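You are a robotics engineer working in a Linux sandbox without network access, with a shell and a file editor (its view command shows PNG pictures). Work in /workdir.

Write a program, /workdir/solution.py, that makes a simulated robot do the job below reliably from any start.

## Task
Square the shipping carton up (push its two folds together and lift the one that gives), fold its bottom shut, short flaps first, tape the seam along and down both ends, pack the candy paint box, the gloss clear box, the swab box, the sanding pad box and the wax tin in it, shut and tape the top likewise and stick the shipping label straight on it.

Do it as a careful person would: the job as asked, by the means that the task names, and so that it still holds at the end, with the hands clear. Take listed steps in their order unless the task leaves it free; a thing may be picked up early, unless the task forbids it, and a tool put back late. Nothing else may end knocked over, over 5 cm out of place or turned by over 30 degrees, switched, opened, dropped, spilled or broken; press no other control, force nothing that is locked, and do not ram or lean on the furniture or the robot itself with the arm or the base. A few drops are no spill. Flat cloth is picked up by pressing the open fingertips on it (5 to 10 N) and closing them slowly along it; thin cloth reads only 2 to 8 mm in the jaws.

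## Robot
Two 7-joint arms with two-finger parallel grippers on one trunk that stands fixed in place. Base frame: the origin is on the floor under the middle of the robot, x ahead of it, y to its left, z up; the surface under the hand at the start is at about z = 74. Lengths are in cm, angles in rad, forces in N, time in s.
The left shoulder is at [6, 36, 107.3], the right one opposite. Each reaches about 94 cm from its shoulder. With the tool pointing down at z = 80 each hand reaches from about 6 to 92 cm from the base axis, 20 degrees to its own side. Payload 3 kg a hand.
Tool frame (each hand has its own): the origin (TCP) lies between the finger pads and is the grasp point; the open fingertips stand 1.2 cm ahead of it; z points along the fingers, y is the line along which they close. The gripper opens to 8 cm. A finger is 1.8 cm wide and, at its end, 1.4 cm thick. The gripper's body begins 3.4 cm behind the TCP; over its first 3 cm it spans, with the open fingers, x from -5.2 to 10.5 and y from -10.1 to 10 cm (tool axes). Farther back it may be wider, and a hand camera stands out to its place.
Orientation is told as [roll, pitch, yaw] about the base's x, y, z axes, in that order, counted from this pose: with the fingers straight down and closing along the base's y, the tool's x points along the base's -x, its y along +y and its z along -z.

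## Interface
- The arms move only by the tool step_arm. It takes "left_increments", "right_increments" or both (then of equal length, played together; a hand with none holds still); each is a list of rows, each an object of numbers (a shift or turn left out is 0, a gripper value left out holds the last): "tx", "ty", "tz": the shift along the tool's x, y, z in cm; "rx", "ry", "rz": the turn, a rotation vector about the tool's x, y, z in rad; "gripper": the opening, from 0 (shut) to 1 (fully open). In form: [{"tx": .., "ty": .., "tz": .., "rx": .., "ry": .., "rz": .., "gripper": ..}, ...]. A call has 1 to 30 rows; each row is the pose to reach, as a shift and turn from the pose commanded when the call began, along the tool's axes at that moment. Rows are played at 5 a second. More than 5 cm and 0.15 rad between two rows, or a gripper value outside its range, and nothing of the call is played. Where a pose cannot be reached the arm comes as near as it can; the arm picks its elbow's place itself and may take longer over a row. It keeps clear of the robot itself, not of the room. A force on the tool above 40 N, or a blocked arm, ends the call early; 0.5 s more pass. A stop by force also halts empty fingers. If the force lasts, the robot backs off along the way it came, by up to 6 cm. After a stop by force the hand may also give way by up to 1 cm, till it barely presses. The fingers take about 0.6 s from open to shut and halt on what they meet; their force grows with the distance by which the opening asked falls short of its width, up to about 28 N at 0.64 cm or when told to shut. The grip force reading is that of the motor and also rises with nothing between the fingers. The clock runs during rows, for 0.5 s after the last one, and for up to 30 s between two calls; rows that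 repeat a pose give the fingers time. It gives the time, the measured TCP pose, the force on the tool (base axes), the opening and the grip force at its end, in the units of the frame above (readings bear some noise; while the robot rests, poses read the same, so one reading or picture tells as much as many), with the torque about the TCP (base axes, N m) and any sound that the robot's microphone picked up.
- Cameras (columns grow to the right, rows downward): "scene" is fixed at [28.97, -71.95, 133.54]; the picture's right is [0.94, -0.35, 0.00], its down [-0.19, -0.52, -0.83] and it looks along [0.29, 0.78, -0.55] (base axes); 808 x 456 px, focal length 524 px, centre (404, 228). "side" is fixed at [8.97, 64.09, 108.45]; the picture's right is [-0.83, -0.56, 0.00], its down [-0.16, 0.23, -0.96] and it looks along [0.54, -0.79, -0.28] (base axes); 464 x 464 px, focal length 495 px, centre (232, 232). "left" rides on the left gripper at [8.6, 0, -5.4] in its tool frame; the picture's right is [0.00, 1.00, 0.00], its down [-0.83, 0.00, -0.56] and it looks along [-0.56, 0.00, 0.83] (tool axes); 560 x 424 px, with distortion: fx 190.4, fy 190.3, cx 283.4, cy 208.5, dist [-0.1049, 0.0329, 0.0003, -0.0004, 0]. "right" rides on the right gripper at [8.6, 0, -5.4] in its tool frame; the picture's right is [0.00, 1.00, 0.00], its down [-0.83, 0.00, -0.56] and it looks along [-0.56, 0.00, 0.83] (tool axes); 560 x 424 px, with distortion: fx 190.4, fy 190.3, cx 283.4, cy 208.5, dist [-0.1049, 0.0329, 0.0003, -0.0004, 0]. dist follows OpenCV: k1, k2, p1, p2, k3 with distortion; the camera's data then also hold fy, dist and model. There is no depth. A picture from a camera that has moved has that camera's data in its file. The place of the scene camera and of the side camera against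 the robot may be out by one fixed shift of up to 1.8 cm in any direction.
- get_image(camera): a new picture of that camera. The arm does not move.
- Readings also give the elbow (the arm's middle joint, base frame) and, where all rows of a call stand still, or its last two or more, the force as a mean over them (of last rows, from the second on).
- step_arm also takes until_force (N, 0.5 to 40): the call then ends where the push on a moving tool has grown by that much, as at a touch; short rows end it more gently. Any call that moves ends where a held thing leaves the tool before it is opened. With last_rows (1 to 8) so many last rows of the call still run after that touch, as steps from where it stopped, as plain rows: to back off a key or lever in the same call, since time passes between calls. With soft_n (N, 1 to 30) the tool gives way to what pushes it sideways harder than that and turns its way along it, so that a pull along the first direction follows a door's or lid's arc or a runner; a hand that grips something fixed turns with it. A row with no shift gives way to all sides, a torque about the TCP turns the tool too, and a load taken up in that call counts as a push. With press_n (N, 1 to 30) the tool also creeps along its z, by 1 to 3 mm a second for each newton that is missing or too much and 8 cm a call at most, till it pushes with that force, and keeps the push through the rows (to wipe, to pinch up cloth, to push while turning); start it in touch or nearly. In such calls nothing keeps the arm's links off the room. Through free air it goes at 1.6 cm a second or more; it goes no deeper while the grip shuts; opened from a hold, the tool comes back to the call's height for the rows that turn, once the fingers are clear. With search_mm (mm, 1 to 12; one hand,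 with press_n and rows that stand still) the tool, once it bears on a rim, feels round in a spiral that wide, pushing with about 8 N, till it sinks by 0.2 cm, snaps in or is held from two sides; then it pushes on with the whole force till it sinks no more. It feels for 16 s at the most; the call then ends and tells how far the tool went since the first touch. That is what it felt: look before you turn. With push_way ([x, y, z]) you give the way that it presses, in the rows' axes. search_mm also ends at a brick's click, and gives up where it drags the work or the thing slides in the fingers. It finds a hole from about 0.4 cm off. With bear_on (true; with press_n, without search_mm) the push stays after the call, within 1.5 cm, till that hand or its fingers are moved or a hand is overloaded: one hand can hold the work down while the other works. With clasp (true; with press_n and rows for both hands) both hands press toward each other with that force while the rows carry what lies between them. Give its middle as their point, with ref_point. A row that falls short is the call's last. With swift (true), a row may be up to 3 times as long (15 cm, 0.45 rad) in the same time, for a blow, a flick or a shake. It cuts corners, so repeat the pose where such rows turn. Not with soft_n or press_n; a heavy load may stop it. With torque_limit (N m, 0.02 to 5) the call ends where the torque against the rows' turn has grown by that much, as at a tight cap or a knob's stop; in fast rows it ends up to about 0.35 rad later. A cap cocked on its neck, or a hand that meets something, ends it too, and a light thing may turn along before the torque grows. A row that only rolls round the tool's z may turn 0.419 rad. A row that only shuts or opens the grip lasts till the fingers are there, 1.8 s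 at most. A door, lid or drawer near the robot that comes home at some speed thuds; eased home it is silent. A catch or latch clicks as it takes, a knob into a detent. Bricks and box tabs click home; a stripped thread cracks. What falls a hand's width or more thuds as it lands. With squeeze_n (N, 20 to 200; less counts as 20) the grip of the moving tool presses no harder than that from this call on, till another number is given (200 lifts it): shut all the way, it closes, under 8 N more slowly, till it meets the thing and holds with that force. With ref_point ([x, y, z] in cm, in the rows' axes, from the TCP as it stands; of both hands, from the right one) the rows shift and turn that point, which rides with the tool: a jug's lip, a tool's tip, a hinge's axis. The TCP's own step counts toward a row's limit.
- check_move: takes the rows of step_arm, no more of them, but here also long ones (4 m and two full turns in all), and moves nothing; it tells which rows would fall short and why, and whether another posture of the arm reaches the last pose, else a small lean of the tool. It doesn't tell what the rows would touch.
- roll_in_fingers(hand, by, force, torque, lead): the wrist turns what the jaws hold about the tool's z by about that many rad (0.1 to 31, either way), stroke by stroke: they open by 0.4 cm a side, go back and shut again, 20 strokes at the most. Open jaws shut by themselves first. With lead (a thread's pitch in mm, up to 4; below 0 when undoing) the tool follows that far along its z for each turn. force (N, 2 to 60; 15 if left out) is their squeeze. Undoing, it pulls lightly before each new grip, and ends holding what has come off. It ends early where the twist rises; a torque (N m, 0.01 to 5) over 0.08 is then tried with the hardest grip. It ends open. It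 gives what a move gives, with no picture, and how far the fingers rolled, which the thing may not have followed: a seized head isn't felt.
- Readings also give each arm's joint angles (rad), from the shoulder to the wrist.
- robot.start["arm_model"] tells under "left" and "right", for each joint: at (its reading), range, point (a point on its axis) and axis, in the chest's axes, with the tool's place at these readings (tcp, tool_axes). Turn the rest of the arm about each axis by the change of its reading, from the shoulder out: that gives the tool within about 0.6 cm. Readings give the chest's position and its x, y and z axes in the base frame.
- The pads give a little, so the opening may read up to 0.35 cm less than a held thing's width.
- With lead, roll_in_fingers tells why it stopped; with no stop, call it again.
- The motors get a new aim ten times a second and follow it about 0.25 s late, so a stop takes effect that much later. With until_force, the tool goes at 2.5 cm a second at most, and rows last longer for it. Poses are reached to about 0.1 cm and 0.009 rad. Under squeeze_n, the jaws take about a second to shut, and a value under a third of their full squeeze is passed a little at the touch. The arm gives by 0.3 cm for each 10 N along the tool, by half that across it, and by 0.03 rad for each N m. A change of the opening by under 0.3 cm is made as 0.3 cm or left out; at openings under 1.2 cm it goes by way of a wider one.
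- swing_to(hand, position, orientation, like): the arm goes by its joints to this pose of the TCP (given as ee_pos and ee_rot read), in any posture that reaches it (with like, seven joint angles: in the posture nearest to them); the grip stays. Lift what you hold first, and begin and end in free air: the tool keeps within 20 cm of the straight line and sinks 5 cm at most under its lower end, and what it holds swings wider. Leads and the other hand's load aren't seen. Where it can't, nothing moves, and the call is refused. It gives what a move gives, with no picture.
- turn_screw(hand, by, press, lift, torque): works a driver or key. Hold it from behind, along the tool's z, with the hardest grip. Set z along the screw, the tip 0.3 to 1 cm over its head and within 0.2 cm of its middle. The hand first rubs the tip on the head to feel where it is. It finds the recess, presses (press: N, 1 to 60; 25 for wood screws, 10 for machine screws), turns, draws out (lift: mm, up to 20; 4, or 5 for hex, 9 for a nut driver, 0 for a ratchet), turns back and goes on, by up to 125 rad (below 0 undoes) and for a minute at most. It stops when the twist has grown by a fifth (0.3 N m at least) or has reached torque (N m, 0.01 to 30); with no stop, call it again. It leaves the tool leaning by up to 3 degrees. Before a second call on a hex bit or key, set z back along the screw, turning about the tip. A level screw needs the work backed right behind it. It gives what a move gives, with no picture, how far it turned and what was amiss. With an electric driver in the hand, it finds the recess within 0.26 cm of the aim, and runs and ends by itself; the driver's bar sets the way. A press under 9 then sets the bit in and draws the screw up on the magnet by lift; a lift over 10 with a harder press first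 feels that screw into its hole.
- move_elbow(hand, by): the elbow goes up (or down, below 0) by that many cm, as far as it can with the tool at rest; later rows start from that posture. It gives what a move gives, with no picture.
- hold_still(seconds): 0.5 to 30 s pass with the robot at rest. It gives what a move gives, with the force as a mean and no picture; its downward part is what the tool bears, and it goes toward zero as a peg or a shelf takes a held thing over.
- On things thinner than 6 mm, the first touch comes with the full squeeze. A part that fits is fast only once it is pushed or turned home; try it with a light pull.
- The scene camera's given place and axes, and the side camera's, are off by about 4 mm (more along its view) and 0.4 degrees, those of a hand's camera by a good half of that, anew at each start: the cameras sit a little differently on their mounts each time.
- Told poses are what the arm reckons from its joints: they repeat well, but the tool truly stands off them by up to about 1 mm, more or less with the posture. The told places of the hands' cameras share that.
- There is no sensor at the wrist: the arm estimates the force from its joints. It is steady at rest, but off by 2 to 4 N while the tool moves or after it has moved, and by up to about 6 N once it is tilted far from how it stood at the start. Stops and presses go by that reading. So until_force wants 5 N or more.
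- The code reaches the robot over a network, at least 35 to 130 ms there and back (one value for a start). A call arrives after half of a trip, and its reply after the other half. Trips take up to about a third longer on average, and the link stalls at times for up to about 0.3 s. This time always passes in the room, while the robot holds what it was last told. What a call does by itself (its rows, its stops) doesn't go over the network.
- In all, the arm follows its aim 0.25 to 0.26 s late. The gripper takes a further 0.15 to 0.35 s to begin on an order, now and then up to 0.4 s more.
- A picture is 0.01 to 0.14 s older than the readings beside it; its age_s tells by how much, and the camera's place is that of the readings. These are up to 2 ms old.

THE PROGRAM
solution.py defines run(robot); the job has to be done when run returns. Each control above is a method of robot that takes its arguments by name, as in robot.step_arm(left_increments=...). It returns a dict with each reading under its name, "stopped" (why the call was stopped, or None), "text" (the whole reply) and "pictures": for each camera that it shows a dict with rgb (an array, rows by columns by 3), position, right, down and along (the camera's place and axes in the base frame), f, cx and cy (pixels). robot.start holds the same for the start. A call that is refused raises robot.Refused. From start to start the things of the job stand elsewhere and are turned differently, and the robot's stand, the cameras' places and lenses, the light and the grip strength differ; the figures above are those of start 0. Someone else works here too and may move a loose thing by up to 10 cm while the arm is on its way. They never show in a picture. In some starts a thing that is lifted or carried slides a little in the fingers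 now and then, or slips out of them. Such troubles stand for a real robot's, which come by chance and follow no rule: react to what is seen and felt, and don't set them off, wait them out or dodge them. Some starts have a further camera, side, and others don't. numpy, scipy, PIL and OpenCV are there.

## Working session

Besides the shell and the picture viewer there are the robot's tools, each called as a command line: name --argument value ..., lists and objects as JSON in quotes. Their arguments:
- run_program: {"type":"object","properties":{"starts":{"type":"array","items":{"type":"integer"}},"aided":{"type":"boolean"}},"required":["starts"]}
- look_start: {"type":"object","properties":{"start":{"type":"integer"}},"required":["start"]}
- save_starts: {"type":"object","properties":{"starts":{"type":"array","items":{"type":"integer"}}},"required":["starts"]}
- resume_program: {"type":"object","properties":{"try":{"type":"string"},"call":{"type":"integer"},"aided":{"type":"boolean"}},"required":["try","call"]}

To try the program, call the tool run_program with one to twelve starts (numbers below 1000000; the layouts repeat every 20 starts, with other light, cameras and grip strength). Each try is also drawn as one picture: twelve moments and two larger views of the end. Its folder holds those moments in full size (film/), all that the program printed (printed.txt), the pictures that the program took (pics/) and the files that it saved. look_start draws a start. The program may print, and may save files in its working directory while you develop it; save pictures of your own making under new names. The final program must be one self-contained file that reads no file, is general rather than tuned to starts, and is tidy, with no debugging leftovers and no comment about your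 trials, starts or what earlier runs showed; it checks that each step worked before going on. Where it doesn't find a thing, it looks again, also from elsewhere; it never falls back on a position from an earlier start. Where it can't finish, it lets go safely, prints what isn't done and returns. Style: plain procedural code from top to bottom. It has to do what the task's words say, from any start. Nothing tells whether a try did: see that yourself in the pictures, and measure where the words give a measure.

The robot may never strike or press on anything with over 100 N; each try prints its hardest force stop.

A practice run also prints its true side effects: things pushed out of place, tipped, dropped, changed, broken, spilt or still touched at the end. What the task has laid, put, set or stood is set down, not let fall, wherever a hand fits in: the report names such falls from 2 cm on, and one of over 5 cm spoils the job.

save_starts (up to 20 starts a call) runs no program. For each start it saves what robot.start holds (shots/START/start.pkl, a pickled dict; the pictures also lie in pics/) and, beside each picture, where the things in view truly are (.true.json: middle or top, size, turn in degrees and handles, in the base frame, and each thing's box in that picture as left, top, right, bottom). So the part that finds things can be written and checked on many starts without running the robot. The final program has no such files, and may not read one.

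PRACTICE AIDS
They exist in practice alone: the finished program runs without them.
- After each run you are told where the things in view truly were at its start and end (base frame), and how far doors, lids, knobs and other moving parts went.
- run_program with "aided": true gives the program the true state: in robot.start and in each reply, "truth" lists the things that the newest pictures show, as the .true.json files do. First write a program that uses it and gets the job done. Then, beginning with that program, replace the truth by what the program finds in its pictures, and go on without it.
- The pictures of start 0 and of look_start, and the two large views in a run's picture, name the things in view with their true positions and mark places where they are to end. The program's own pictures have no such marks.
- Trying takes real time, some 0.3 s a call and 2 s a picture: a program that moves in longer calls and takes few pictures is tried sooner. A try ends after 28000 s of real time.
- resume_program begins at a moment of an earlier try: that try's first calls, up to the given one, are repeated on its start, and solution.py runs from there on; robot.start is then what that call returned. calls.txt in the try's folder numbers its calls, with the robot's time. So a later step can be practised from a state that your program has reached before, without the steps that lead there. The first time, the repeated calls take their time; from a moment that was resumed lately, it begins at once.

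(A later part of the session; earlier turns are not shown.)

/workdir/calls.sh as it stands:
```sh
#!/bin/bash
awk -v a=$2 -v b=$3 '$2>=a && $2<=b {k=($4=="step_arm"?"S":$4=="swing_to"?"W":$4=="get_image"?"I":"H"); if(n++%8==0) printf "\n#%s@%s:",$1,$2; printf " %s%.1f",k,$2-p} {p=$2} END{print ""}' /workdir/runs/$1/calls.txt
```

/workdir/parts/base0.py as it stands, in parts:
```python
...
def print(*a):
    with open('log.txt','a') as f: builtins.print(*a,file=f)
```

```bash
cd /workdir && cat > solution.py <<'EOF'
def show(tag, s):
    print(tag, s['time_s'], s['left_ee_pos'], s['left_wrist_force'], 'R', s['right_ee_pos'], s['right_wrist_force'], s['chest position'], (s['stopped'] or '')[:22])
def run(robot):
    s = robot.start
    a = dict(position=s['right_ee_pos'], orientation=s['right_ee_rot'], like=s['right_joint angles'])
    b = dict(position=[56.87, -42.46, 101.26], orientation=[1.04, -0.7, -0.649], like=[-1.843, 1.1, 1.307, 2.454, -1.775, -0.131, 1.108])
    for k in range(6):
        s = robot.swing_to(hand='right', **b); show('in ', s)
        s = robot.swing_to(hand='right', **a); show('out', s)
        if k % 2:
            show('   ', robot.hold_still(seconds=1))
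EOF
```

```text
(no output)
```

resume_program --try "105_start51" --call 169

```text
start 51: the program ran to its end; ended at 477 s after 15 calls; force stops 0; side effects: pk carton back bottom is still touched; pk carton front bottom is still touched; picture: runs/111_start51/film.png
truly, at the start (base frame, cm): shipping carton middle [45.3, -7.9, 74.2], turned -100.0 degrees; candy paint box middle [39.6, 23.3, 76.7], turned 8.0 degrees; shipping carton inside top [40.9, -7.1, 82.8], turned -100.0 degrees; gloss clear box middle [55.4, 25.5, 76.7], turned 8.0 degrees; swab box middle [39.5, 13.2, 75.9], turned 8.0 degrees; sanding pad box middle [50.7, 14.8, 76.3], turned 8.0 degrees; wax tin middle [61.0, 16.3, 76.1], turned -82.0 degrees; shipping label middle [68.3, -27.9, 81.5], turned -104.0 degrees; goods board middle [49.2, 19.1, 74.4], turned -82.0 degrees; shipping carton back top flap middle [51.5, -26.3, 75.2], turned to 0.0 degrees (shut 90.0, open 0.0); shipping carton front top flap middle [54.5, -9.6, 74.2], turned to 0.0 degrees (shut 90.0, open 0.0); label feeder middle [70.9, -28.5, 77.7], turned -104.0 degrees; shipping carton left top flap middle [54.8, -6.1, 74.9], turned to 0.0 degrees (shut 90.0, open 0.0); shipping carton right top flap middle [50.4, -29.7, 74.5], turned to -0.0 degrees (shut 90.0, open 0.0); shipping carton back wall middle [42.2, -24.6, 75.2], turned to 178.0 degrees (shut 90.0, open 0.0); shipping carton left wall middle [45.9, -4.4, 74.9], turned to 2.0 degrees (shut 90.0, open 0.0)
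truly, at the end (base frame, cm): shipping carton middle [42.8, -11.6, 87.7], turned -79.0 degrees; candy paint box middle [39.6, 23.3, 76.7], turned 8.0 degrees; shipping carton inside top [51.3, -9.9, 92.2], turned -79.0 degrees; gloss clear box middle [55.4, 25.5, 76.7], turned 8.0 degrees; swab box middle [39.5, 13.2, 75.9], turned 9.0 degrees; sanding pad box middle [50.7, 14.8, 76.3], turned 8.0 degrees; wax tin middle [61.0, 16.3, 76.1], turned -82.0 degrees; shipping label middle [68.4, -27.9, 81.5], turned -104.0 degrees; shipping carton left bottom flap middle [49.7, -2.4, 92.4], turned to 89.6 degrees (shut 90.0, open 0.0); shipping carton left wall middle [48.9, 1.8, 87.6], turned to 88.3 degrees (shut 90.0, open 0.0); shipping carton front bottom flap middle [47.0, -10.7, 93.0], turned to 87.2 degrees (shut 90.0, open 0.0); shipping carton back bottom flap middle [55.6, -9.5, 93.0], turned to 86.5 degrees (shut 90.0, open 0.0); shipping carton back wall middle [59.9, -8.6, 87.7], turned to 91.7 degrees (shut 90.0, open 0.0); shipping carton left top flap middle [48.9, 1.8, 78.6], turned to 0.0 degrees (shut 90.0, open 0.0); shipping carton right bottom flap middle [53.0, -17.8, 92.5], turned to 89.6 degrees (shut 90.0, open 0.0); shipping carton front top flap middle [42.8, -11.7, 78.3], turned to 0.0 degrees (shut 90.0, open 0.0)
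truly, parts that move: shipping carton back top flap turns from 90 (shut) to 0 (open) degrees: 0 at the start, 0 to 0 on the way, 0 at the end; shipping carton front top flap turns from 90 (shut) to 0 (open) degrees: 0 at the start, 0 to 0.5 on the way, 0 at the end; shipping carton left top flap turns from 90 (shut) to 0 (open) degrees: 0 at the start, 0 to 0 on the way, 0 at the end; shipping carton right top flap turns from 90 (shut) to 0 (open) degrees: -0 at the start, -0 to -0 on the way, -0 at the end; shipping carton back wall turns from 90 (shut) to 0 (open) degrees: 178 at the start, 91.5 to 178 on the way, 91.7 at the end; shipping carton left wall turns from 90 (shut) to 0 (open) degrees: 2 at the start, 2 to 88.5 on the way, 88.3 at the end; shipping carton left bottom flap turns from 90 (shut) to 0 (open) degrees: 90 at the start, 89.6 to 90 on the way, 89.6 at the end; shipping carton front bottom flap turns from 90 (shut) to 0 (open) degrees: 90.3 at the start, 87.1 to 90.3 on the way, 87.2 at the end
in  456.2 [49.5, -0.41, 94.31] [-3.4, 3.1, 19.0] R [56.92, -42.57, 101.28] [-1.1, 2.3, -4.2] [-0.03, -0.09, 107.29] 
out 457.8 [49.47, -0.41, 94.31] [-1.7, -3.9, 15.7] R [54.48, -43.32, 103.07] [-0.8, 3.0, -5.2] [-0.02, -0.04, 107.31] 
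in  459.3 [49.46, -0.31, 94.34] [-1.6, -2.6, 16.0] R [56.87, -42.51, 101.32] [-0.1, 3.0, -3.9] [-0.01, -0.03, 107.31] 
out 460.9 [49.47, -0.44, 94.68] [-0.3, -2.4, 7.8] R [54.65, -43.36, 103.04] [-0.2, 3.3, -0.2] [0.0, -0.02, 107.31] stopped (right hand): 
    462.4 [49.47, -0.44, 94.69] [-0.8, -2.7, 8.5] R [54.64, -43.36, 103.04] [-0.2, 3.3, -0.3] [-0.01, -0.01, 107.31] 
in  463.7 [49.48, -0.44, 94.68] [-1.0, -2.7, 8.6] R [56.9, -42.41, 101.25] [-2.0, 2.3, -0.3] [0.0, -0.04, 107.31] 
out 465.1 [49.52, -0.46, 94.68] [-2.8, -2.8, 8.8] R [54.65, -43.33, 103.01] [0.3, 2.6, 0.6] [0.01, -0.05, 107.31] 
in  466.6 [49.51, -0.43, 94.71] [-1.8, -1.0, 7.9] R [56.89, -42.39, 101.29] [-0.8, 2.7, 0.1] [-0.01, -0.01, 107.31] 
out 467.9 [49.51, -0.43, 94.7] [-0.8, -0.7, 6.8] R [54.56, -43.23, 103.07] [0.5, 3.7, -0.9] [-0.01, 0.01, 107.31] 
    469.5 [49.52, -0.44, 94.7] [-0.7, -0.9, 7.2] R [54.56, -43.25, 103.05] [0.8, 2.8, -0.8] [-0.01, -0.01, 107.31] 
in  471.0 [49.51, -0.44, 94.7] [-2.1, -2.6, 8.0] R [56.89, -42.38, 101.3] [-0.4, 2.0, 0.1] [-0.01, -0.02, 107.31] 
out 472.5 [49.51, -0.45, 94.7] [-2.8, -1.6, 6.5] R [54.56, -43.3, 103.04] [-1.1, 2.6, -0.5] [-0.01, -0.04, 107.31] 
in  473.9 [49.51, -0.46, 94.7] [-1.4, -1.9, 7.4] R [56.87, -42.46, 101.26] [-0.7, 3.4, 1.3] [-0.02, -0.04, 107.31] 
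out 475.2 [49.51, -0.42, 94.7] [-2.6, -2.6, 7.0] R [54.55, -43.24, 103.01] [-1.2, 5.5, -1.3] [-0.02, 0.0, 107.31] 
    476.8 [49.51, -0.44, 94.7] [-2.0, -2.8, 6.7] R [54.56, -43.25, 102.99] [-0.5, 5.1, -1.7] [-0.01, -0.01, 107.31]
```

```bash
cd /workdir && cp tmp/final_v2.py solution.py && cat fin/d_square.py && ./calls.sh 109_start69 0 190
```

```text
# ---------------------------------------------------------------- squaring the carton up

def pinch(way):
    """How hard the hands push towards each other."""
    return (force('left') - force('right')) @ way / 2


def slide_flat(place):
    """Press the carton flat with the fingertips of both hands and slide it to where its folds can be reached."""
    def hands(share, above=0.0):
        now = place + (FLAT_SPOT - place) * share
        frame = rot(Z, now[2])
        return {hand: tip_at(at_height(now, height[hand] + above) + frame @ [-2.0, along, 0], frame @ axes(-Z, Y))
                for hand, along in (('left', 14.0), ('right', -10.0))}

    height = {hand: TABLE + 1.3 for hand in HANDS}
    follow([hands(0, 12)], grip=4.4)
    idle = {hand: force(hand)[2] for hand in HANDS}
    if follow([hands(0, 1)], step=2.5, until_force=15, may_stop=True):
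        idle = {hand: force(hand)[2] for hand in HANDS}
    else:
        height = {hand: measured(hand)[0][2] - TIP for hand in HANDS}    # the carton rests on something
    for _ in range(8):
        follow([hands(0)], step=0.4)
        light = [hand for hand in HANDS if force(hand)[2] - idle[hand] < 5]
        if not light:
            break
        height.update({hand: height[hand] - 0.13 for hand in light})
    follow([hands(share) for share in np.linspace(0, 1, 6)[1:]], step=0.7, turn=0.04)
    shift_both(Z * 3, Z * 3)
    shift_both(Z * 10 + Y * 6, Z * 10 - Y * 8)


def tube(corner, angle, lean):
    """The lying carton, opened by angle and leaning on its lower right corner: its left fold, the way up its
    short walls and the way out of the right one."""
    up = Z * sin(angle - lean) - Y * cos(angle - lean)
    return corner + LONG * (Y * cos(lean) + Z * sin(lean)), up, np.cross(X, up)


def corner_of(place, angle):
    return at_height(place, TABLE + CARD) + Y * (SHORT * cos(angle) - LONG) / 2


def leaning(tilt):
    """Fingers that close along x and point down, the wrist leaning to the left by tilt."""
    return rot(X, -tilt) @ axes(-Z, Y)


def prise_open(place):
    """Push the folds together, lift the right one, and crease the walls so far that they stay half open."""
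    first = corner_of(place, 0)
    last = first - Y * 10

    def hands(angle, squeeze, corner):
        tilt = np.interp(angle, [38, 100], [0, 42])
        rise = max(0.3 * ramp(angle, 15, 35) + 2.2 * sin(tilt),                  # keeps the fingers off the table
                   11.4 * sin(tilt) - 4.6 * cos(tilt) + 0.8)                     # keeps the camera off the table
        fold, up, out = tube(corner, angle, np.degrees(np.arcsin(rise / LONG)))
        heel = max(0.0, 1 - angle / 25)                                          # keeps the hand off the tape roll
        left = fold + Y * (CARD * sin(angle) * (1 - tilt / 42) - squeeze) - Z * 0.15
        right = corner + up * SHORT + out * CARD + Y * squeeze - Z * (0.4 - 0.3 * heel)
        return {'left': tip_at(left, leaning(tilt), -1), 'right': tip_at(right, rot(Y, -5.5 * heel) @ leaning(0), 1)}

    follow([raised(hands(2, -1.0, first), 12)], grip=4.4)
    follow([hands(2, -1.0, first)], step=1.5, until_force=15)
    idle, squeeze = pinch(Y), -0.2
    while True:
        follow([hands(2, squeeze, first)], step=0.3)
        push = pinch(Y) - idle
        if push > 26:
            break
        squeeze += min(0.3, (29 - push) * 0.02)
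        if squeeze > 1.8:
            raise Trouble('the folds were not between the hands')
    LOG('pinch', push, squeeze, FF())
    for angles in np.linspace(2, 10, 9), np.linspace(10, 60, 22), np.linspace(60, 100, 13):
        follow([hands(angle, np.interp(angle, [6, 20, 40], [squeeze, 0.3, 0.1]),
                      first + (last - first) * np.interp(angle, [22, 60], [0, 1])) for angle in angles[1:]])
    wait(3)
    follow([hands(angle, 0.1, last) for angle in np.linspace(100, 50, 15)[1:]])
    shift_both(Y + Z * 0.3, -Y * 3, step=0.5)
    shift_both(Z * 20, Z * 10)


def overfold(corner, start):
    """Push the half open carton against the left hand, which brings its corner to a known point.
    Then hold it by its short walls far past square, so that it springs back to square."""
    def hands(angle, slid=0.0):
        share = ramp(angle, 50, 95)
        fold, up, out = tube(corner + Y * slid, angle, max(0.0, angle - 100))    # it stays on the bench till past square
        left = fold + up * (6.4 + 1.5 * share) - out * (CARD - 0.15)
        right = corner + Y * (slid + 0.15) + up * SHORT + out * CARD - (up if angle > 90 else Z) * (2.4 + share)
        return {'left': tip_at(left, leaning(10 + 46 * share), -1),
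                'right': tip_at(right, leaning(-34 * ramp(angle, 100, 134)), 1)}

    wide = hands(start) | {'right': shifted(hands(start)['right'], -Y * 4)}
    follow([raised(wide, 14), wide], grip=4.4, step=2)
    follow([hands(start)], step=0.4)
    follow([hands(angle) for angle in np.arange(start, 100, 2.5)])
    follow([hands(angle, 2 * ramp(angle, 110, 134)) for angle in np.linspace(100, 134, 18)])
    wait(4.5)
    follow([hands(angle, 2) for angle in np.linspace(134, 98, 16)[1:]])
    shift_both(Y * 1.5 + Z * 0.3, -Y * 8, step=0.5)
    shift_both(Z * 16, Z * 12)


def square_up():
    """Work on the lying carton, a look before each move, until its walls stand square."""
    shapes = {0: FLAT_SHAPE} | {angle: lying_shape(angle) for angle in range(20, 91, 10)}
    for hand in HANDS:
        park(hand)
    for _ in range(8):
        place, angle, _ = find_carton(shapes, FLAT_SPOT)
        if angle == 90:
            return
        if angle > 30:
            overfold(corner_of(place, angle) + Y * 1.5, angle)
        elif angle == 0 and near(place, FLAT_SPOT, 1.2, 2.5):
            prise_open(place)
        else:
            slide_flat(place)
    raise Trouble('the carton would not stay square')


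# ---------------------------------------------------------------- carrying the carton between both hands

ROLLED = rot(Y, 90)


def clasp_poses(middle, frame, half):
    """Both hands' fingertips half from middle along the frame's y, cameras towards its z, wrists clear of the bench."""
    tilt, frame = 3 + 12 * frame[2, 2], frame @ rot(Y, -10)
    return {hand: tip_at(middle + frame @ [0, side * half, FINGER], frame @ axes([0, -side * cos(tilt), -sin(tilt)], Z), 1)
            for hand, side in zip(HANDS, (1, -1))}


def reach_for_clasp(middle, frame):
    """Bring both hands beside the carton, above where they will clasp it."""
    along, above = frame[:, 1], at_height(middle, 104)
    shift_both(Y * 6, -Y * 6)
    for hand, pose in clasp_poses(above, np.column_stack([np.cross(along, Z), along, Z]), 21).items():
        travel(hand, pose, 'clasp', rise=3)
    follow([clasp_poses(above - Z * 7, frame, 17)], grip=2.4)


def clasp(middle, frame):
    """Close both hands on the carton's short walls. Gives their half distance."""
    follow([clasp_poses(middle, frame, 14.5)], grip=2.4)
    follow([clasp_poses(middle, frame, 13.0)], step=1.0)
    idle = pinch(frame[:, 1])
    for half in np.arange(12.15, 11.3, -0.1):
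        follow([clasp_poses(middle, frame, half)], step=0.5)
        if pinch(frame[:, 1]) - idle > 10:
            LOG('clasp', half, pinch(frame[:, 1]) - idle)
            return half
    raise Trouble('the carton was not between the hands')


def carry(start, goal, height):
    """Clasp the carton at start, roll it at a height and set it down at goal (both poses of the clasp)."""
    half = clasp(*start)
    aloft = [(at_height(middle, height), frame) for middle, frame in (start, goal)]
    try:
        follow([clasp_poses(*aloft[0], half)], step=2)
        follow([clasp_poses(*between(*aloft, share), half) for share in np.linspace(0, 1, 17)[1:]])
        follow([clasp_poses(at_height(goal[0], min(height, goal[0][2] + 1)), goal[1], half)], step=2)
        follow([clasp_poses(*goal, half)], step=0.4)
        LOG('down', FF())
    except Trouble:
        shift_both(-Z * 12, -Z * 12, step=1, until_force=8, may_stop=True)
        raise
    finally:
        shift_both(goal[1][:, 1] * 2.5, -goal[1][:, 1] * 2.5, step=1, may_stop=True)


def holding_carton(place, top):
    """The clasp's pose on the carton when it stands at a place, on its open flaps or on its bottom."""
    frame = rot(Z, place[2])
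    if top == TOP_INVERTED:
        return at_height(place, 90.2), frame @ ROLLED
    return at_height(place, TABLE) + frame @ [-6.4, 0, 8.3], frame


def carry_to(spot, start, top, height):
    """Carry the carton to a spot. The clasp sets it there more exactly than the cameras see it,
    so what they see next tells by how much they are off."""
    goal = holding_carton(spot, top)
    carry(start, goal, height)
    follow([clasp_poses(at_height(spot, 96), goal[1], 18), clasp_poses(at_height(spot, 104), rot(Z, spot[2]), 21)])
    place = find_carton(standing_shapes(top) | {'lying': lying_shape(90)}, spot)[0]
    if near(place, spot, 1.2, 4):
        state.bias = state.bias + 0.8 * (spot - place)
    LOG('bias', state.bias)


def stand_up():
    """Roll the lying carton on to its top flaps at the station."""
    shapes = {'lying': lying_shape(90), 'standing': standing_shape(TOP_INVERTED, 0, 0)}
    place, posture, _ = find_carton(shapes, FLAT_SPOT)
    if posture == 'lying':
        frame = rot(Z, place[2])
        grasp = at_height(place, TABLE + CARD + SHORT / 2) - frame[:, 0] * 2.55
        reach_for_clasp(grasp, frame)
        carry_to(STATION, (grasp, frame), TOP_INVERTED, 97)
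    if find_carton(shapes, STATION)[1] != 'standing':
        raise Trouble('the carton is still lying')


def carton_posture():
    """Where the taped carton is, and whether it is inverted, lying or upright."""
    shapes = {'standing': standing_shape(TOP_INVERTED, 90, 90), 'lying': lying_shape(90, WALL / 2 + CARD)}
    place, posture, views = find_carton(shapes, STATION)
    if posture == 'standing':
        posture = 'inverted' if min(tape_along(views, place, TOP_INVERTED)[-2:]) > TAPE_SHOWS else 'upright'
    return place, posture


def turn_over():
    """Roll the carton twice, from its open flaps on to its side and on to its bottom."""
    place, posture = carton_posture()
    if posture == 'inverted':
        start, place = holding_carton(place, TOP_INVERTED), np.array([44.85, -11.0, 0.0])
        reach_for_clasp(*start)
        carry(start, (at_height(place, TABLE + CARD + SHORT / 2) - X * 2.55, np.eye(3)), 97)
    if posture != 'upright':
        frame = rot(Z, place[2])
        grasp = at_height(place, TABLE + CARD + SHORT / 2) + frame @ [3.05, 0, 6.4]
        if posture == 'lying':
            reach_for_clasp(grasp, frame)
        follow([clasp_poses(grasp + Z * 3, turn, 14.5) for turn in (frame, frame @ ROLLED)])
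        carry_to(STATION, (grasp, frame @ ROLLED), TOP_UPRIGHT, 97)
    if carton_posture()[1] != 'upright':
        raise Trouble('the carton does not stand on its bottom')


def find_standing(top, spot=STATION, slack=3.0):
    """Find the standing carton, and bring it to a spot if it is off by more than slack.
    Gives its place, the angles of its upper short and long flaps, and the views."""
    for _ in range(3):
        place, flaps, views = find_carton(standing_shapes(top), spot)
        if near(place, spot, slack, 2 * slack):
            return place, flaps, views
        start = holding_carton(place, top)
        reach_for_clasp(*start)
        carry_to(spot, start, top, start[0][2] + 0.3)
    raise Trouble('the carton would not stay at its place')



#1@1.5: W1.5 W2.2 W2.0 W1.1 I0.1 W2.4 I0.1 S25.2
#9@39.5: S4.9 S1.2 S0.8 S0.7 S0.8 S0.8 S0.7 S1.6
#17@46.9: S0.8 S1.5 W1.6 I0.1 W1.6 W1.6 W1.6 W1.6
#25@56.6: I0.1 S23.3 S5.3 S1.2 S0.8 S0.7 S0.8 S0.8
#33@90.2: S0.7 S0.8 S2.2 S4.8 S3.0 H3.6 S3.3 S1.8
#41@111.2: S1.5 W1.7 I0.1 W1.7 W1.7 W1.8 I0.0 S26.0
#49@146.8: S2.6 S5.4 S4.1 H5.1 S3.6 S3.7 S1.5 W1.1
#57@172.3: W1.0 W1.2 W1.6 W1.5 W1.0 W1.1 W1.0 W1.0
#65@181.6: W0.9 W1.0 I0.0 W1.8 W1.8 W1.8 I0.0
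```

```bash
cd /workdir && cat > solution.py <<'EOF'
def run(robot):
    s = robot.start
    print(s['text'][:900])
    for cam in ('scene', 'side', 'left'):
        try:
            robot.get_image(camera=cam)
        except robot.Refused:
            print(cam, 'refused')
EOF
```

```text
(no output)
```

resume_program --try "109_start69" --call 53

```text
start 69: the program ran to its end; ended at 165 s after 3 calls; force stops 0; side effects: pk carton right is still touched; pk pads is still touched; picture: runs/112_start69/film.png
truly, at the start (base frame, cm): shipping carton middle [44.2, -4.5, 74.2], turned -88.0 degrees; candy paint box middle [38.6, 24.5, 76.7], turned 2.0 degrees; shipping carton inside top [39.7, -4.7, 82.8], turned -88.0 degrees; gloss clear box middle [54.6, 25.1, 76.7], turned 2.0 degrees; swab box middle [37.4, 14.4, 75.9], turned 2.0 degrees; sanding pad box middle [48.7, 14.8, 76.3], turned 2.0 degrees; wax tin middle [59.1, 15.2, 76.1], turned -88.0 degrees; shipping label middle [69.8, -27.4, 81.5], turned -103.0 degrees; goods board middle [47.8, 19.3, 74.4], turned -88.0 degrees; shipping carton left top flap middle [53.0, -0.7, 74.9], turned to 0.0 degrees (shut 90.0, open 0.0); shipping carton back top flap middle [54.1, -21.2, 75.2], turned to 0.0 degrees (shut 90.0, open 0.0); shipping carton left wall middle [44.0, -1.0, 74.9], turned to 2.0 degrees (shut 90.0, open 0.0); carton leaflet middle [82.8, 5.1, 87.3], turned -97.0 degrees; shipping carton front top flap middle [53.5, -4.2, 74.2], turned to 0.0 degrees (shut 90.0, open 0.0); shipping carton back wall middle [44.8, -21.5, 75.2], turned to 178.0 degrees (shut 90.0, open 0.0); label feeder middle [72.3, -28.0, 77.7], turned -103.0 degrees
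truly, at the end (base frame, cm): shipping carton middle [44.6, -16.2, 74.2], turned -90.0 degrees; candy paint box middle [38.6, 24.5, 76.7], turned 2.0 degrees; gloss clear box middle [54.6, 25.1, 76.7], turned 2.0 degrees; swab box middle [37.4, 14.4, 75.9], turned 2.0 degrees; sanding pad box middle [48.7, 14.8, 76.3], turned 2.0 degrees; wax tin middle [59.1, 15.2, 76.1], turned -88.0 degrees; shipping label middle [69.8, -27.4, 81.5], turned -103.0 degrees; shipping carton left wall middle [44.6, -1.1, 82.3], turned to 110.4 degrees (shut 90.0, open 0.0); shipping carton left top flap middle [53.6, -1.1, 82.3], turned to 0.0 degrees (shut 90.0, open 0.0); shipping carton left bottom flap middle [35.6, -1.1, 82.3], turned to 0.2 degrees (shut 90.0, open 0.0); shipping carton right bottom flap middle [35.7, -25.5, 82.4], turned to -0.0 degrees (shut 90.0, open 0.0); shipping carton back wall middle [44.6, -10.3, 90.5], turned to 69.6 degrees (shut 90.0, open 0.0); shipping carton back bottom flap middle [35.2, -10.3, 90.5], turned to 0.0 degrees (shut 90.0, open 0.0); shipping carton back top flap middle [54.0, -10.3, 90.5], turned to 0.0 degrees (shut 90.0, open 0.0); shipping carton front bottom flap middle [35.3, -16.2, 74.2], turned to 0.0 degrees (shut 90.0, open 0.0); shipping carton front top flap middle [54.0, -16.2, 74.2], turned to 0.7 degrees (shut 90.0, open 0.0)
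truly, parts that move: shipping carton left top flap turns from 90 (shut) to 0 (open) degrees: 0 at the start, 0 to 0 on the way, 0 at the end; shipping carton back top flap turns from 90 (shut) to 0 (open) degrees: 0 at the start, 0 to 0 on the way, 0 at the end; shipping carton left wall turns from 90 (shut) to 0 (open) degrees: 2 at the start, 2 to 132.6 on the way, 110.4 at the end; shipping carton front top flap turns from 90 (shut) to 0 (open) degrees: 0 at the start, 0 to 0.8 on the way, 0.7 at the end; shipping carton back wall turns from 90 (shut) to 0 (open) degrees: 178 at the start, 47.4 to 178 on the way, 69.6 at the end; shipping carton back bottom flap turns from 90 (shut) to 0 (open) degrees: 0 at the start, 0 to 0 on the way, 0 at the end; shipping carton left bottom flap turns from 90 (shut) to 0 (open) degrees: 0 at the start, 0 to 0.2 on the way, 0.2 at the end; shipping carton front bottom flap turns from 90 (shut) to 0 (open) degrees: 0 at the start, 0 to 0.1 on the way, 0 at the end
time_s: 165.0
left_ee_pos: [44.61, 1.55, 82.49]
left_ee_rot: [0.009, -0.937, -1.571]
left_wrist_force: [-2.8, 1.7, 11.4]
left_ft_torque: [1.61, 0.23, 0.17]
left_gripper_width: 4.4
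left_gripper_force: 0.0
left_joint angles: [-0.698, 1.112, 1.042, 2.536, -0.321, -0.168, -1.286]
left_elbow: [33.69, 50.01, 117.49]
right_ee_pos: [44.52, -24.49, 89.0]
right_ee_rot: [-0.005, 0.001, -1.571]
right_wrist_force: [0.1, 0.7, 0.8]
right_ft_torque: [0.04, 0.06, 0.05]
right_gripper_width: 4.4
right_gripper_force: 0.1
right_joint angles: [-0.241, -0.089, 0.546, 2.716, 0.101, 0.508, 1.787]
right_elbow: [11.09, -32.8, 139.41]
left joints allow a turn about the tool's z of: [3.142, -4.887]
right joints allow a turn about the tool's z of: [0.349, -5.411]
chest position: [-0.02, -0.01, 107.31]
chest axes: [[1.0, 0.0, 0.0002], [0.0, 1.0, 0.0001], [-0.0002, -0.0001, 1.0]]
```

```bash
cd /workdir && cp tmp/final_v2.py solution.py && python3 - <<'EOF'
from PIL import Image
import glob
fs=sorted(glob.glob('/workdir/runs/112_start69/pics/*.png'))[-3:]
ims=[Image.open(f) for f in fs]
o=Image.new('RGB',(1280,470))
x=0
for i in ims[:2]: o.paste(i,(x,0)); x+=i.width
o.save('/workdir/tmp/o.png'); print(fs)
EOF
```

```text
['/workdir/runs/112_start69/pics/070_scene.png', '/workdir/runs/112_start69/pics/071_side.png', '/workdir/runs/112_start69/pics/072_left.png']
```

View /workdir/tmp/o.png

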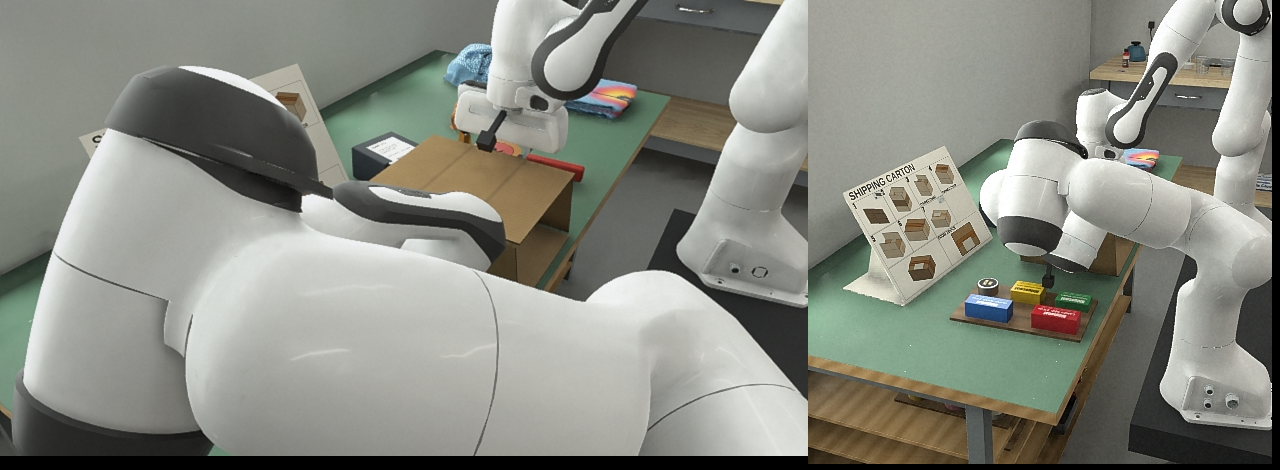

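```bash
cd /workdir && for r in runs/104_* runs/098_* runs/091_*; do awk '/^## square/{f=1} /^## fold/{f=0} f&&/carton/{printf "%s %s | ", $4, $5}' $r/log.txt | cut -c1-190; echo; done; grep -n "slid" fin_*/d_square.py parts/*.py 2>/dev/null | grep -i "#" | head -5; cat fin/t2.py
```

```text
carton up | 0 [46.4,-16.1,-2.6] | 0 [44.7,-15.0,0.3] | 40 [44.7,-23.6,-0.4] | 90 [44.8,-16.7,-0.1] | lying [44.8,-16.7,0.0] | (0, 0) | standing [51.0,-10.2,9.6] | 

carton up | 0 [43.8,-16.8,-0.1] | 0 [44.4,-15.4,0.2] | 40 [44.4,-23.8,-0.5] | 90 [44.4,-16.8,-0.8] | lying [44.4,-16.8,-0.9] | (0, 0) | standing [50.8,-10.3,10.2] | 

carton up | 0 [44.2,-17.3,-7.3] | 0 [44.4,-15.2,-0.1] | 40 [44.4,-23.4,-1.0] | 90 [44.6,-16.0,-0.5] | lying [44.5,-16.0,-0.4] | (0, 0) | standing [50.9,-10.0,10.2] | 

carton up | 0 [47.9,-11.8,3.4] | 0 [45.1,-14.7,1.3] | 40 [45.2,-23.0,-0.1] | 90 [45.2,-15.9,-0.4] | lying [45.2,-16.0,-0.3] | (0, 0) | standing [50.8,-9.9,9.8] | 

carton up | 0 [43.8,-16.2,-6.0] | 0 [44.3,-15.2,-1.0] | 40 [44.5,-23.8,-0.6] | 90 [44.7,-17.3,-0.8] | lying [44.7,-17.3,-0.8] | (0, 0) | standing [50.9,-10.4,9.5] | 

carton up | 0 [48.1,-14.5,0.1] | 0 [45.2,-15.0,1.4] | 40 [45.0,-23.4,-0.6] | 90 [45.1,-16.0,-0.6] | lying [45.1,-16.0,-0.7] | (0, 0) | standing [50.8,-9.8,9.7] | 

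carton up | 0 [48.2,-14.5,0.0] | 0 [44.8,-15.0,0.5] | 40 [44.9,-23.4,-0.3] | 80 [45.1,-17.2,-0.4] | 90 [45.1,-14.1,0.7] | lying [45.1,-14.1,0.7] | (0, 0) | standing [50.8,-9.6,10.6] | 

carton up | 0 [48.0,-15.0,-0.1] | 0 [45.2,-15.0,0.5] | 40 [45.2,-23.6,-0.4] | 90 [45.4,-16.5,-0.7] | lying [45.4,-16.5,-0.6] | (0, 0) | standing [51.0,-10.3,10.2] | 

carton up | 0 [47.8,-15.1,0.1] | 0 [44.8,-14.9,1.0] | 40 [44.6,-23.6,-0.5] | 90 [44.8,-16.6,-0.9] | lying [44.8,-16.6,-0.9] | (0, 0) | standing [50.8,-10.3,10.2] | 

carton up | 0 [48.5,-15.0,0.0] | 0 [44.8,-15.1,-0.9] | 40 [44.9,-24.1,-0.5] | 90 [45.0,-17.4,-0.7] | lying [45.0,-17.5,-0.7] | (0, 0) | standing [51.2,-10.4,10.2] | 

carton up | 0 [46.8,-19.2,0.8] | 0 [44.7,-15.2,0.6] | 40 [44.7,-23.9,-0.2] | 90 [44.7,-18.3,-0.7] | lying [44.7,-18.2,-0.7] | (0, 0) | standing [51.3,-9.8,9.1] | 

carton up | 0 [44.6,-12.9,2.4] | 0 [44.6,-14.9,0.4] | 40 [44.7,-23.6,-0.1] | 90 [44.7,-18.1,-0.8] | lying [44.7,-18.1,-0.8] | (0, 0) | standing [51.2,-10.2,9.3] | 

carton up | 0 [43.8,-16.2,-6.1] | 0 [44.3,-15.2,0.1] | 40 [44.3,-24.4,-0.5] | 30 [44.3,-25.3,-0.7] | 30 [44.5,-25.2,0.0] | 30 [44.5,-25.2,0.1] | 30 [44.5,-25.1,0.1] | 30 [44.6,-25.1,0.5] | c

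carton up | 0 [43.6,-15.8,-10.2] | 0 [44.3,-15.1,-1.4] | 40 [44.5,-23.2,-0.4] | 90 [44.6,-16.9,-0.2] | lying [44.5,-16.9,-0.2] | (0, 0) | standing [50.9,-10.1,10.7] | 

carton up | 0 [46.3,-17.4,-0.4] | 0 [44.8,-15.2,0.4] | 40 [44.8,-23.3,0.3] | 90 [44.9,-17.0,0.0] | lying [44.9,-17.0,0.0] | (0, 0) | standing [50.9,-9.8,9.4] | 

carton up | 0 [48.2,-14.7,0.1] | 0 [44.8,-15.0,-0.4] | 40 [44.8,-23.6,-0.5] | 90 [45.0,-18.1,-0.5] | lying [45.0,-18.1,-0.6] | (0, 0) | standing [50.9,-10.2,10.6] | 

fin_100/d_square.py:91:        fold, up, out = tube(corner + Y * slid, angle, max(0.0, angle - 100))    # it stays on the bench till past square
fin_105/d_square.py:91:        fold, up, out = tube(corner + Y * slid, angle, max(0.0, angle - 100))    # it stays on the bench till past square
def main(robot):
    INIT(robot)
    LOG_STEP('probe')
    est = find_standing(TOP_UPRIGHT)[0]
    def rel():
        state.truth=robot.get_image(camera='left')['truth']
        T=TR(); c=TRUE_PLACE('carton')
        p,R=measured('left')
        return c, (np.round((p-at_height(c,0))@rot(Z,c[2]),2).tolist() if c is not None else None), {n[16:-9]:t['now'] for n,t in T.items() if 'top flap' in n}
    c=TRUE_PLACE('carton'); LOG('true',c)
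    across,along,_=rot(Z,c[2]).T
    def pose(a,w,z,tilt=0): return at_height(c,z)+across*a+along*w, rot(across,tilt)@axes(-Z,-across)
    travel('left',pose(2.65,0,103),'down',roll=0)
    set_grip('left',4)
    for a in (2.9,2.7,3.1,3.3,2.5,3.5,2.3,3.7,2.1):
        move('left',pose(a,0,95))
        ok=move('left',pose(a,0,85),step=2,until_force=8,may_stop=True)
        f1=FF(); r1=rel()
        ok2=move('left',pose(a,0,77.4),step=.8,until_force=8,may_stop=True)
        LOG(a,ok,f1.split()[0],r1[1:],'|',ok2,FF().split()[0],*rel())
        move('left',pose(a,0,95))
```

```bash
cd /workdir && cat fin/h_label.py fin/i_run.py; grep -h -i "label" runs/104_start106/log.txt | cut -c1-170
```

```text
# ---------------------------------------------------------------- the label

def pinching(forward, pitch):
    """Fingers that point forward and down by pitch, one above the other."""
    return axes(forward * cos(pitch) - Z * sin(pitch), np.cross(forward, Z))


def at_label(place, ahead, above):
    """The right hand's pose at the free end of the label on its feeder."""
    forward = rot(Z, place[2]) @ X
    return at_height(place, LABEL_HEIGHT + above) + forward * (ahead - LABEL / 2), pinching(forward, 36)


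def take_label():
    """Pinch the label's free end and peel it off the feeder."""
    shape = label_shape(LABEL_HEIGHT)
    place = find('the label', lambda target, higher: [look_from('right', view_pose(target, -X, 8, 100 + higher))],
                 {'label': ('white', shape)}, LABEL_AREA, 13, 45, 0.4)[0]
    travel('right', at_label(place, -8, 10), 'at label', rise=5)
    place = close_in('the label', 'right', lambda place: at_label(place, -5, 6), 'white', shape, place, 30, 4.4)
    move('right', at_label(place, -3, 0.6), step=2)
    move('right', at_label(place, 0.9, 0.6), step=0.8, until_force=10)
    move('right', at_label(place, 1, 1.1), grip=1.6, step=0.2)
    set_grip('right', 0)
    follow([{'right': at_label(place, ahead, above)} for ahead, above in ((-3, 5.1), (-5, 15.1))], step=0.6)
    if match([look('right')], 'white', shape, place, 2, 15)[1] > 0.4:
        set_grip('right', 4.4)
        raise Trouble('the label stayed on the feeder')


def label_in_fingers(view):
    """The place of the held label in its own plane, from the TCP."""
    tcp, tool = measured('right')
    sheet = np.column_stack([tool[:, 2], -tool[:, 0], -tool[:, 1]]) @ rot(Y, 8)    # the label droops
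    seen, quality = match([seen_from(view, tcp, sheet)], 'white', label_shape(0), (5, 0, 0), 3, 30, 0.5)
    LOG('in fingers', seen, quality)
    if quality < 0.35:
        raise Trouble('the label is not in the fingers')
    return seen


def lay_label(place):
    """Lay the held label down beside the seam, free end first. Gives the carton's place."""
    def laying(slope, above=0.0):
        across, along, _ = rot(Z, place[2]).T
        centre = rot(Z, -held[2]) @ at_height(held, 0)
        end = at_height(place, TOP_UPRIGHT) + along * LABEL_END[0] + across * (LABEL_END[1] + centre[1])
        return (end + (centre[0] + LABEL / 2 - 0.4) * (Z * sin(slope) - along * cos(slope)) + Z * above,
                pinching(along, 40) @ rot(Y, held[2]))

    held = np.array([5.1, 0, 0])
    travel('right', laying(50, 5), 'labelling')
    LOG_LABEL('over', place)
    view = look('left')
    held = label_in_fingers(view)
    seen, quality = match([view], 'card', standing_shape(TOP_UPRIGHT, 90, 90), place, 12, 20)
    LOG(' hover', seen - place, quality)
    if quality > 0.25 and not near(seen, place, 1, 3):
        place = seen
    move('right', laying(50, 5))
    follow([{'right': laying(50, 0.8)}] + [{'right': laying(slope)} for slope in np.linspace(46, 12.5, 8)], step=0.5)
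    LOG_LABEL('laid', place)
    return place


def press_label(place):
    """Hold the laid label down, let go of it, and press it on along its length."""
    across, along, _ = rot(Z, place[2]).T
    end = at_height(place, TOP_UPRIGHT) + along * LABEL_END[0] + across * LABEL_END[1]
    pressing = axes(-Z * cos(23) - along * sin(23), along)
    travel('left', tip_at(end + along * 2 + Z * 10, pressing), 'on flaps')
    move('left', tip_at(end - along * 2 + Z * 1.5, pressing), grip=2.8)
    move('left', tip_at(end - along * 2 + Z * 0.1, pressing), step=0.4)
    set_grip('right', 0.8)
    shift('right', -along * 3 + Z * 0.6, step=0.3)
    shift('right', -along * 12 + Z * 10)
    LOG_LABEL('free', place)
    for way in 1.2, 4.2, 7.2, 10.2:
        shift('left', Z * 1.5)
        move('left', tip_at(end - along * way + Z * 1.2, pressing))
        move('left', tip_at(end - along * way + Z * 0.05, pressing), step=0.4)
        LOG('dab', FF())
    shift('left', Z * 3)
    shift('left', Z * 12 + along * 20)


def stick_label():
    place = find_standing(TOP_UPRIGHT, LABEL_SPOT, 1.3)[0]
    take_label()
    press_label(lay_label(place))
    place, _, views = find_standing(TOP_UPRIGHT, LABEL_SPOT, 12)
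    label, quality = match(views, 'white', label_shape(TOP_UPRIGHT), place + Z * 90, 10, 30)
    LOG('label', label - place, quality)
    LOG_LABEL('end', place)
    across, along, _ = at_height(label - place, 0) @ rot(Z, place[2])
    if quality < 0.3 or abs(label[2] - place[2] - 90) > 8 or abs(across) > 5.5 or abs(along) > 6.5:
        raise Trouble('the label is not straight on the carton')


# ---------------------------------------------------------------- the job

STEPS = [('square the carton up', square_up),
         ('stand it on its top flaps', stand_up),
         ('fold the bottom shut', fold_flaps, TOP_INVERTED),
         ('tape the bottom', tape_seam, TOP_INVERTED),
         ('turn the carton over', turn_over),
         *[('pack the ' + good.name, pack, good) for good in GOODS],
         ('fold the top shut', fold_flaps, TOP_UPRIGHT),
         ('tape the top', tape_seam, TOP_UPRIGHT),
         ('stick the label on', stick_label)]


def attempt(name, step, *arguments):
    """Run a step, and after trouble clear the hands and run it again. True if it worked."""
    for _ in range(8):
        try:
            LOG_STEP(name)
            step(*arguments)
            return True
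        except (Trouble, state.robot.Refused) as trouble:
            print(f'Trouble while trying to {name}: {trouble}')
            LOG_TROUBLE(trouble)
        try:
            for hand in HANDS:
                back_off(hand)
            for hand in HANDS:
                park(hand)
                let_go(hand)
        except Trouble as trouble:
            print(f'Trouble while clearing the hands: {trouble}')
    return False


def run(robot):
    state.robot, state.last, state.arms = robot, robot.start, robot.start['arm_model']
    state.aim = {hand: measured(hand) for hand in HANDS}
    state.grey = {hand: grey_of(robot.start['pictures'][hand]) for hand in HANDS}
    state.mount = {hand: mount_error(hand, robot.start['pictures'][hand]) for hand in HANDS}
    state.bias = np.zeros(3)
    for done, step in enumerate(STEPS):
        if not attempt(*step):
            print('Not done: ' + '; '.join(name for name, *_ in STEPS[done:]) + '.')
            return
    print('The carton is packed, taped and labelled.')
## stick the label on 1279.5 call  
 v119 the label label [68.7,-28.1,-12.3] q .78 err [-0.1,0.0,-0.3]
 v120 the label near [68.8,-28.2,-12.0] q .80 err [0.0,-0.1,-0.0]
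 label over [-4.1, -0.2, 9.2] yaw 0.0 tilt 51 z [89.5, 98.0] L[0.0,0.1,-0.6] R[1.1,0.2,0.1]
 label laid [-4.3, -2.1, 1.4] yaw 0.0 tilt 2 z [84.5, 87.3] L[0.2,0.6,0.6] R[2.9,1.9,-1.4]
 label free [-4.3, -2.6, 0.0] yaw -1.0 tilt 1 z [84.5, 84.6] L[-0.1,0.1,6.8] R[0.1,1.3,-1.7]
label [-4.28, -2.56, 89.48] 0.59
 label end [-4.3, -2.5, 0.0] yaw -0.9 tilt 0 z [84.5, 84.5] L[-2.1,0.6,0.6] R[-0.5,0.7,0.4]
```

```bash
cd /workdir && for r in 105_start46 105_start49 109_start66 109_start69 105_start51 108_start61; do echo $r $(tail -66 runs/$r/calls.txt | head -26 | awk '{k=($4=="step_arm"?"S":$4=="swing_to"?"W":$4=="get_image"?"I":"H"); if(p) printf " %s%.1f",k,$2-p; p=$2}'); done; python3 - <<'EOF'
import difflib
def seq(r): 
    L=[l.split() for l in open(f'/workdir/runs/{r}/calls.txt')]
    return [(l[3][:2]) for l in L], [float(l[1]) for l in L]
a,ta=seq('105_start46')
for r in '109_start66','109_start74','108_start61':
    b,tb=seq(r)
    print(r,[(round(tb[j1]),j2-j1,i2-i1) for op,i1,i2,j1,j2 in difflib.SequenceMatcher(None,a,b,autojunk=False).get_opcodes() if op!='equal' and abs((j2-j1)-(i2-i1))>2])
EOF
```

```text
105_start46 W1.6 W1.6 S2.5 I0.1 I10.7 I0.1 W9.6 W1.4 I0.1 W1.9 W1.8 W1.8 S1.5 I0.0 S1.3 S2.1 S1.2 S2.3 S6.0 I0.1 W1.5 W1.5 W2.0 S0.8 W1.6
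105_start49 W1.8 S2.4 I0.0 W1.6 W1.5 S2.4 I0.1 I10.5 I0.1 W10.7 W1.5 I0.0 W2.0 W1.7 W1.8 S1.5 I0.0 S1.4 S2.1 S1.2 S1.1 S6.0 I0.0 W1.9 W2.8
109_start66 W1.6 W1.6 S2.4 I0.1 I11.7 I0.1 W11.5 W1.5 I0.1 W2.1 W1.8 W1.8 S1.1 I0.0 S1.4 S2.2 S1.2 S1.1 S5.8 I0.1 W1.9 W2.4 S1.0 W1.9 W1.8
109_start69 I0.0 W1.6 W1.5 S2.6 I0.0 I11.2 I0.1 W10.6 W1.5 I0.0 W2.0 W1.7 W1.8 S1.0 I0.0 S1.3 S2.1 S1.2 S2.4 S6.0 I0.0 W1.9 W3.0 W1.8 W1.8
105_start51 S2.5 I0.1 W1.5 W1.6 S2.5 I0.1 I12.1 I0.1 W10.0 W1.4 I0.1 W1.9 W1.7 W1.8 S0.9 I0.1 S1.4 S2.1 S1.2 S2.3 S6.0 I0.1 W1.8 W2.2 S0.9
108_start61 I0.1 W1.6 W1.6 S2.5 I0.2 I11.1 I0.1 W11.1 W1.5 I0.1 W2.0 W1.8 W1.8 S1.5 I0.1 S1.4 S2.2 S1.2 S2.4 S6.1 I0.1 W1.9 W2.7 W1.9 W1.8
109_start66 [(457, 10, 0), (483, 14, 0)]
109_start74 [(210, 16, 0)]
108_start61 [(1114, 10, 0), (1138, 12, 0), (1403, 0, 3)]
```

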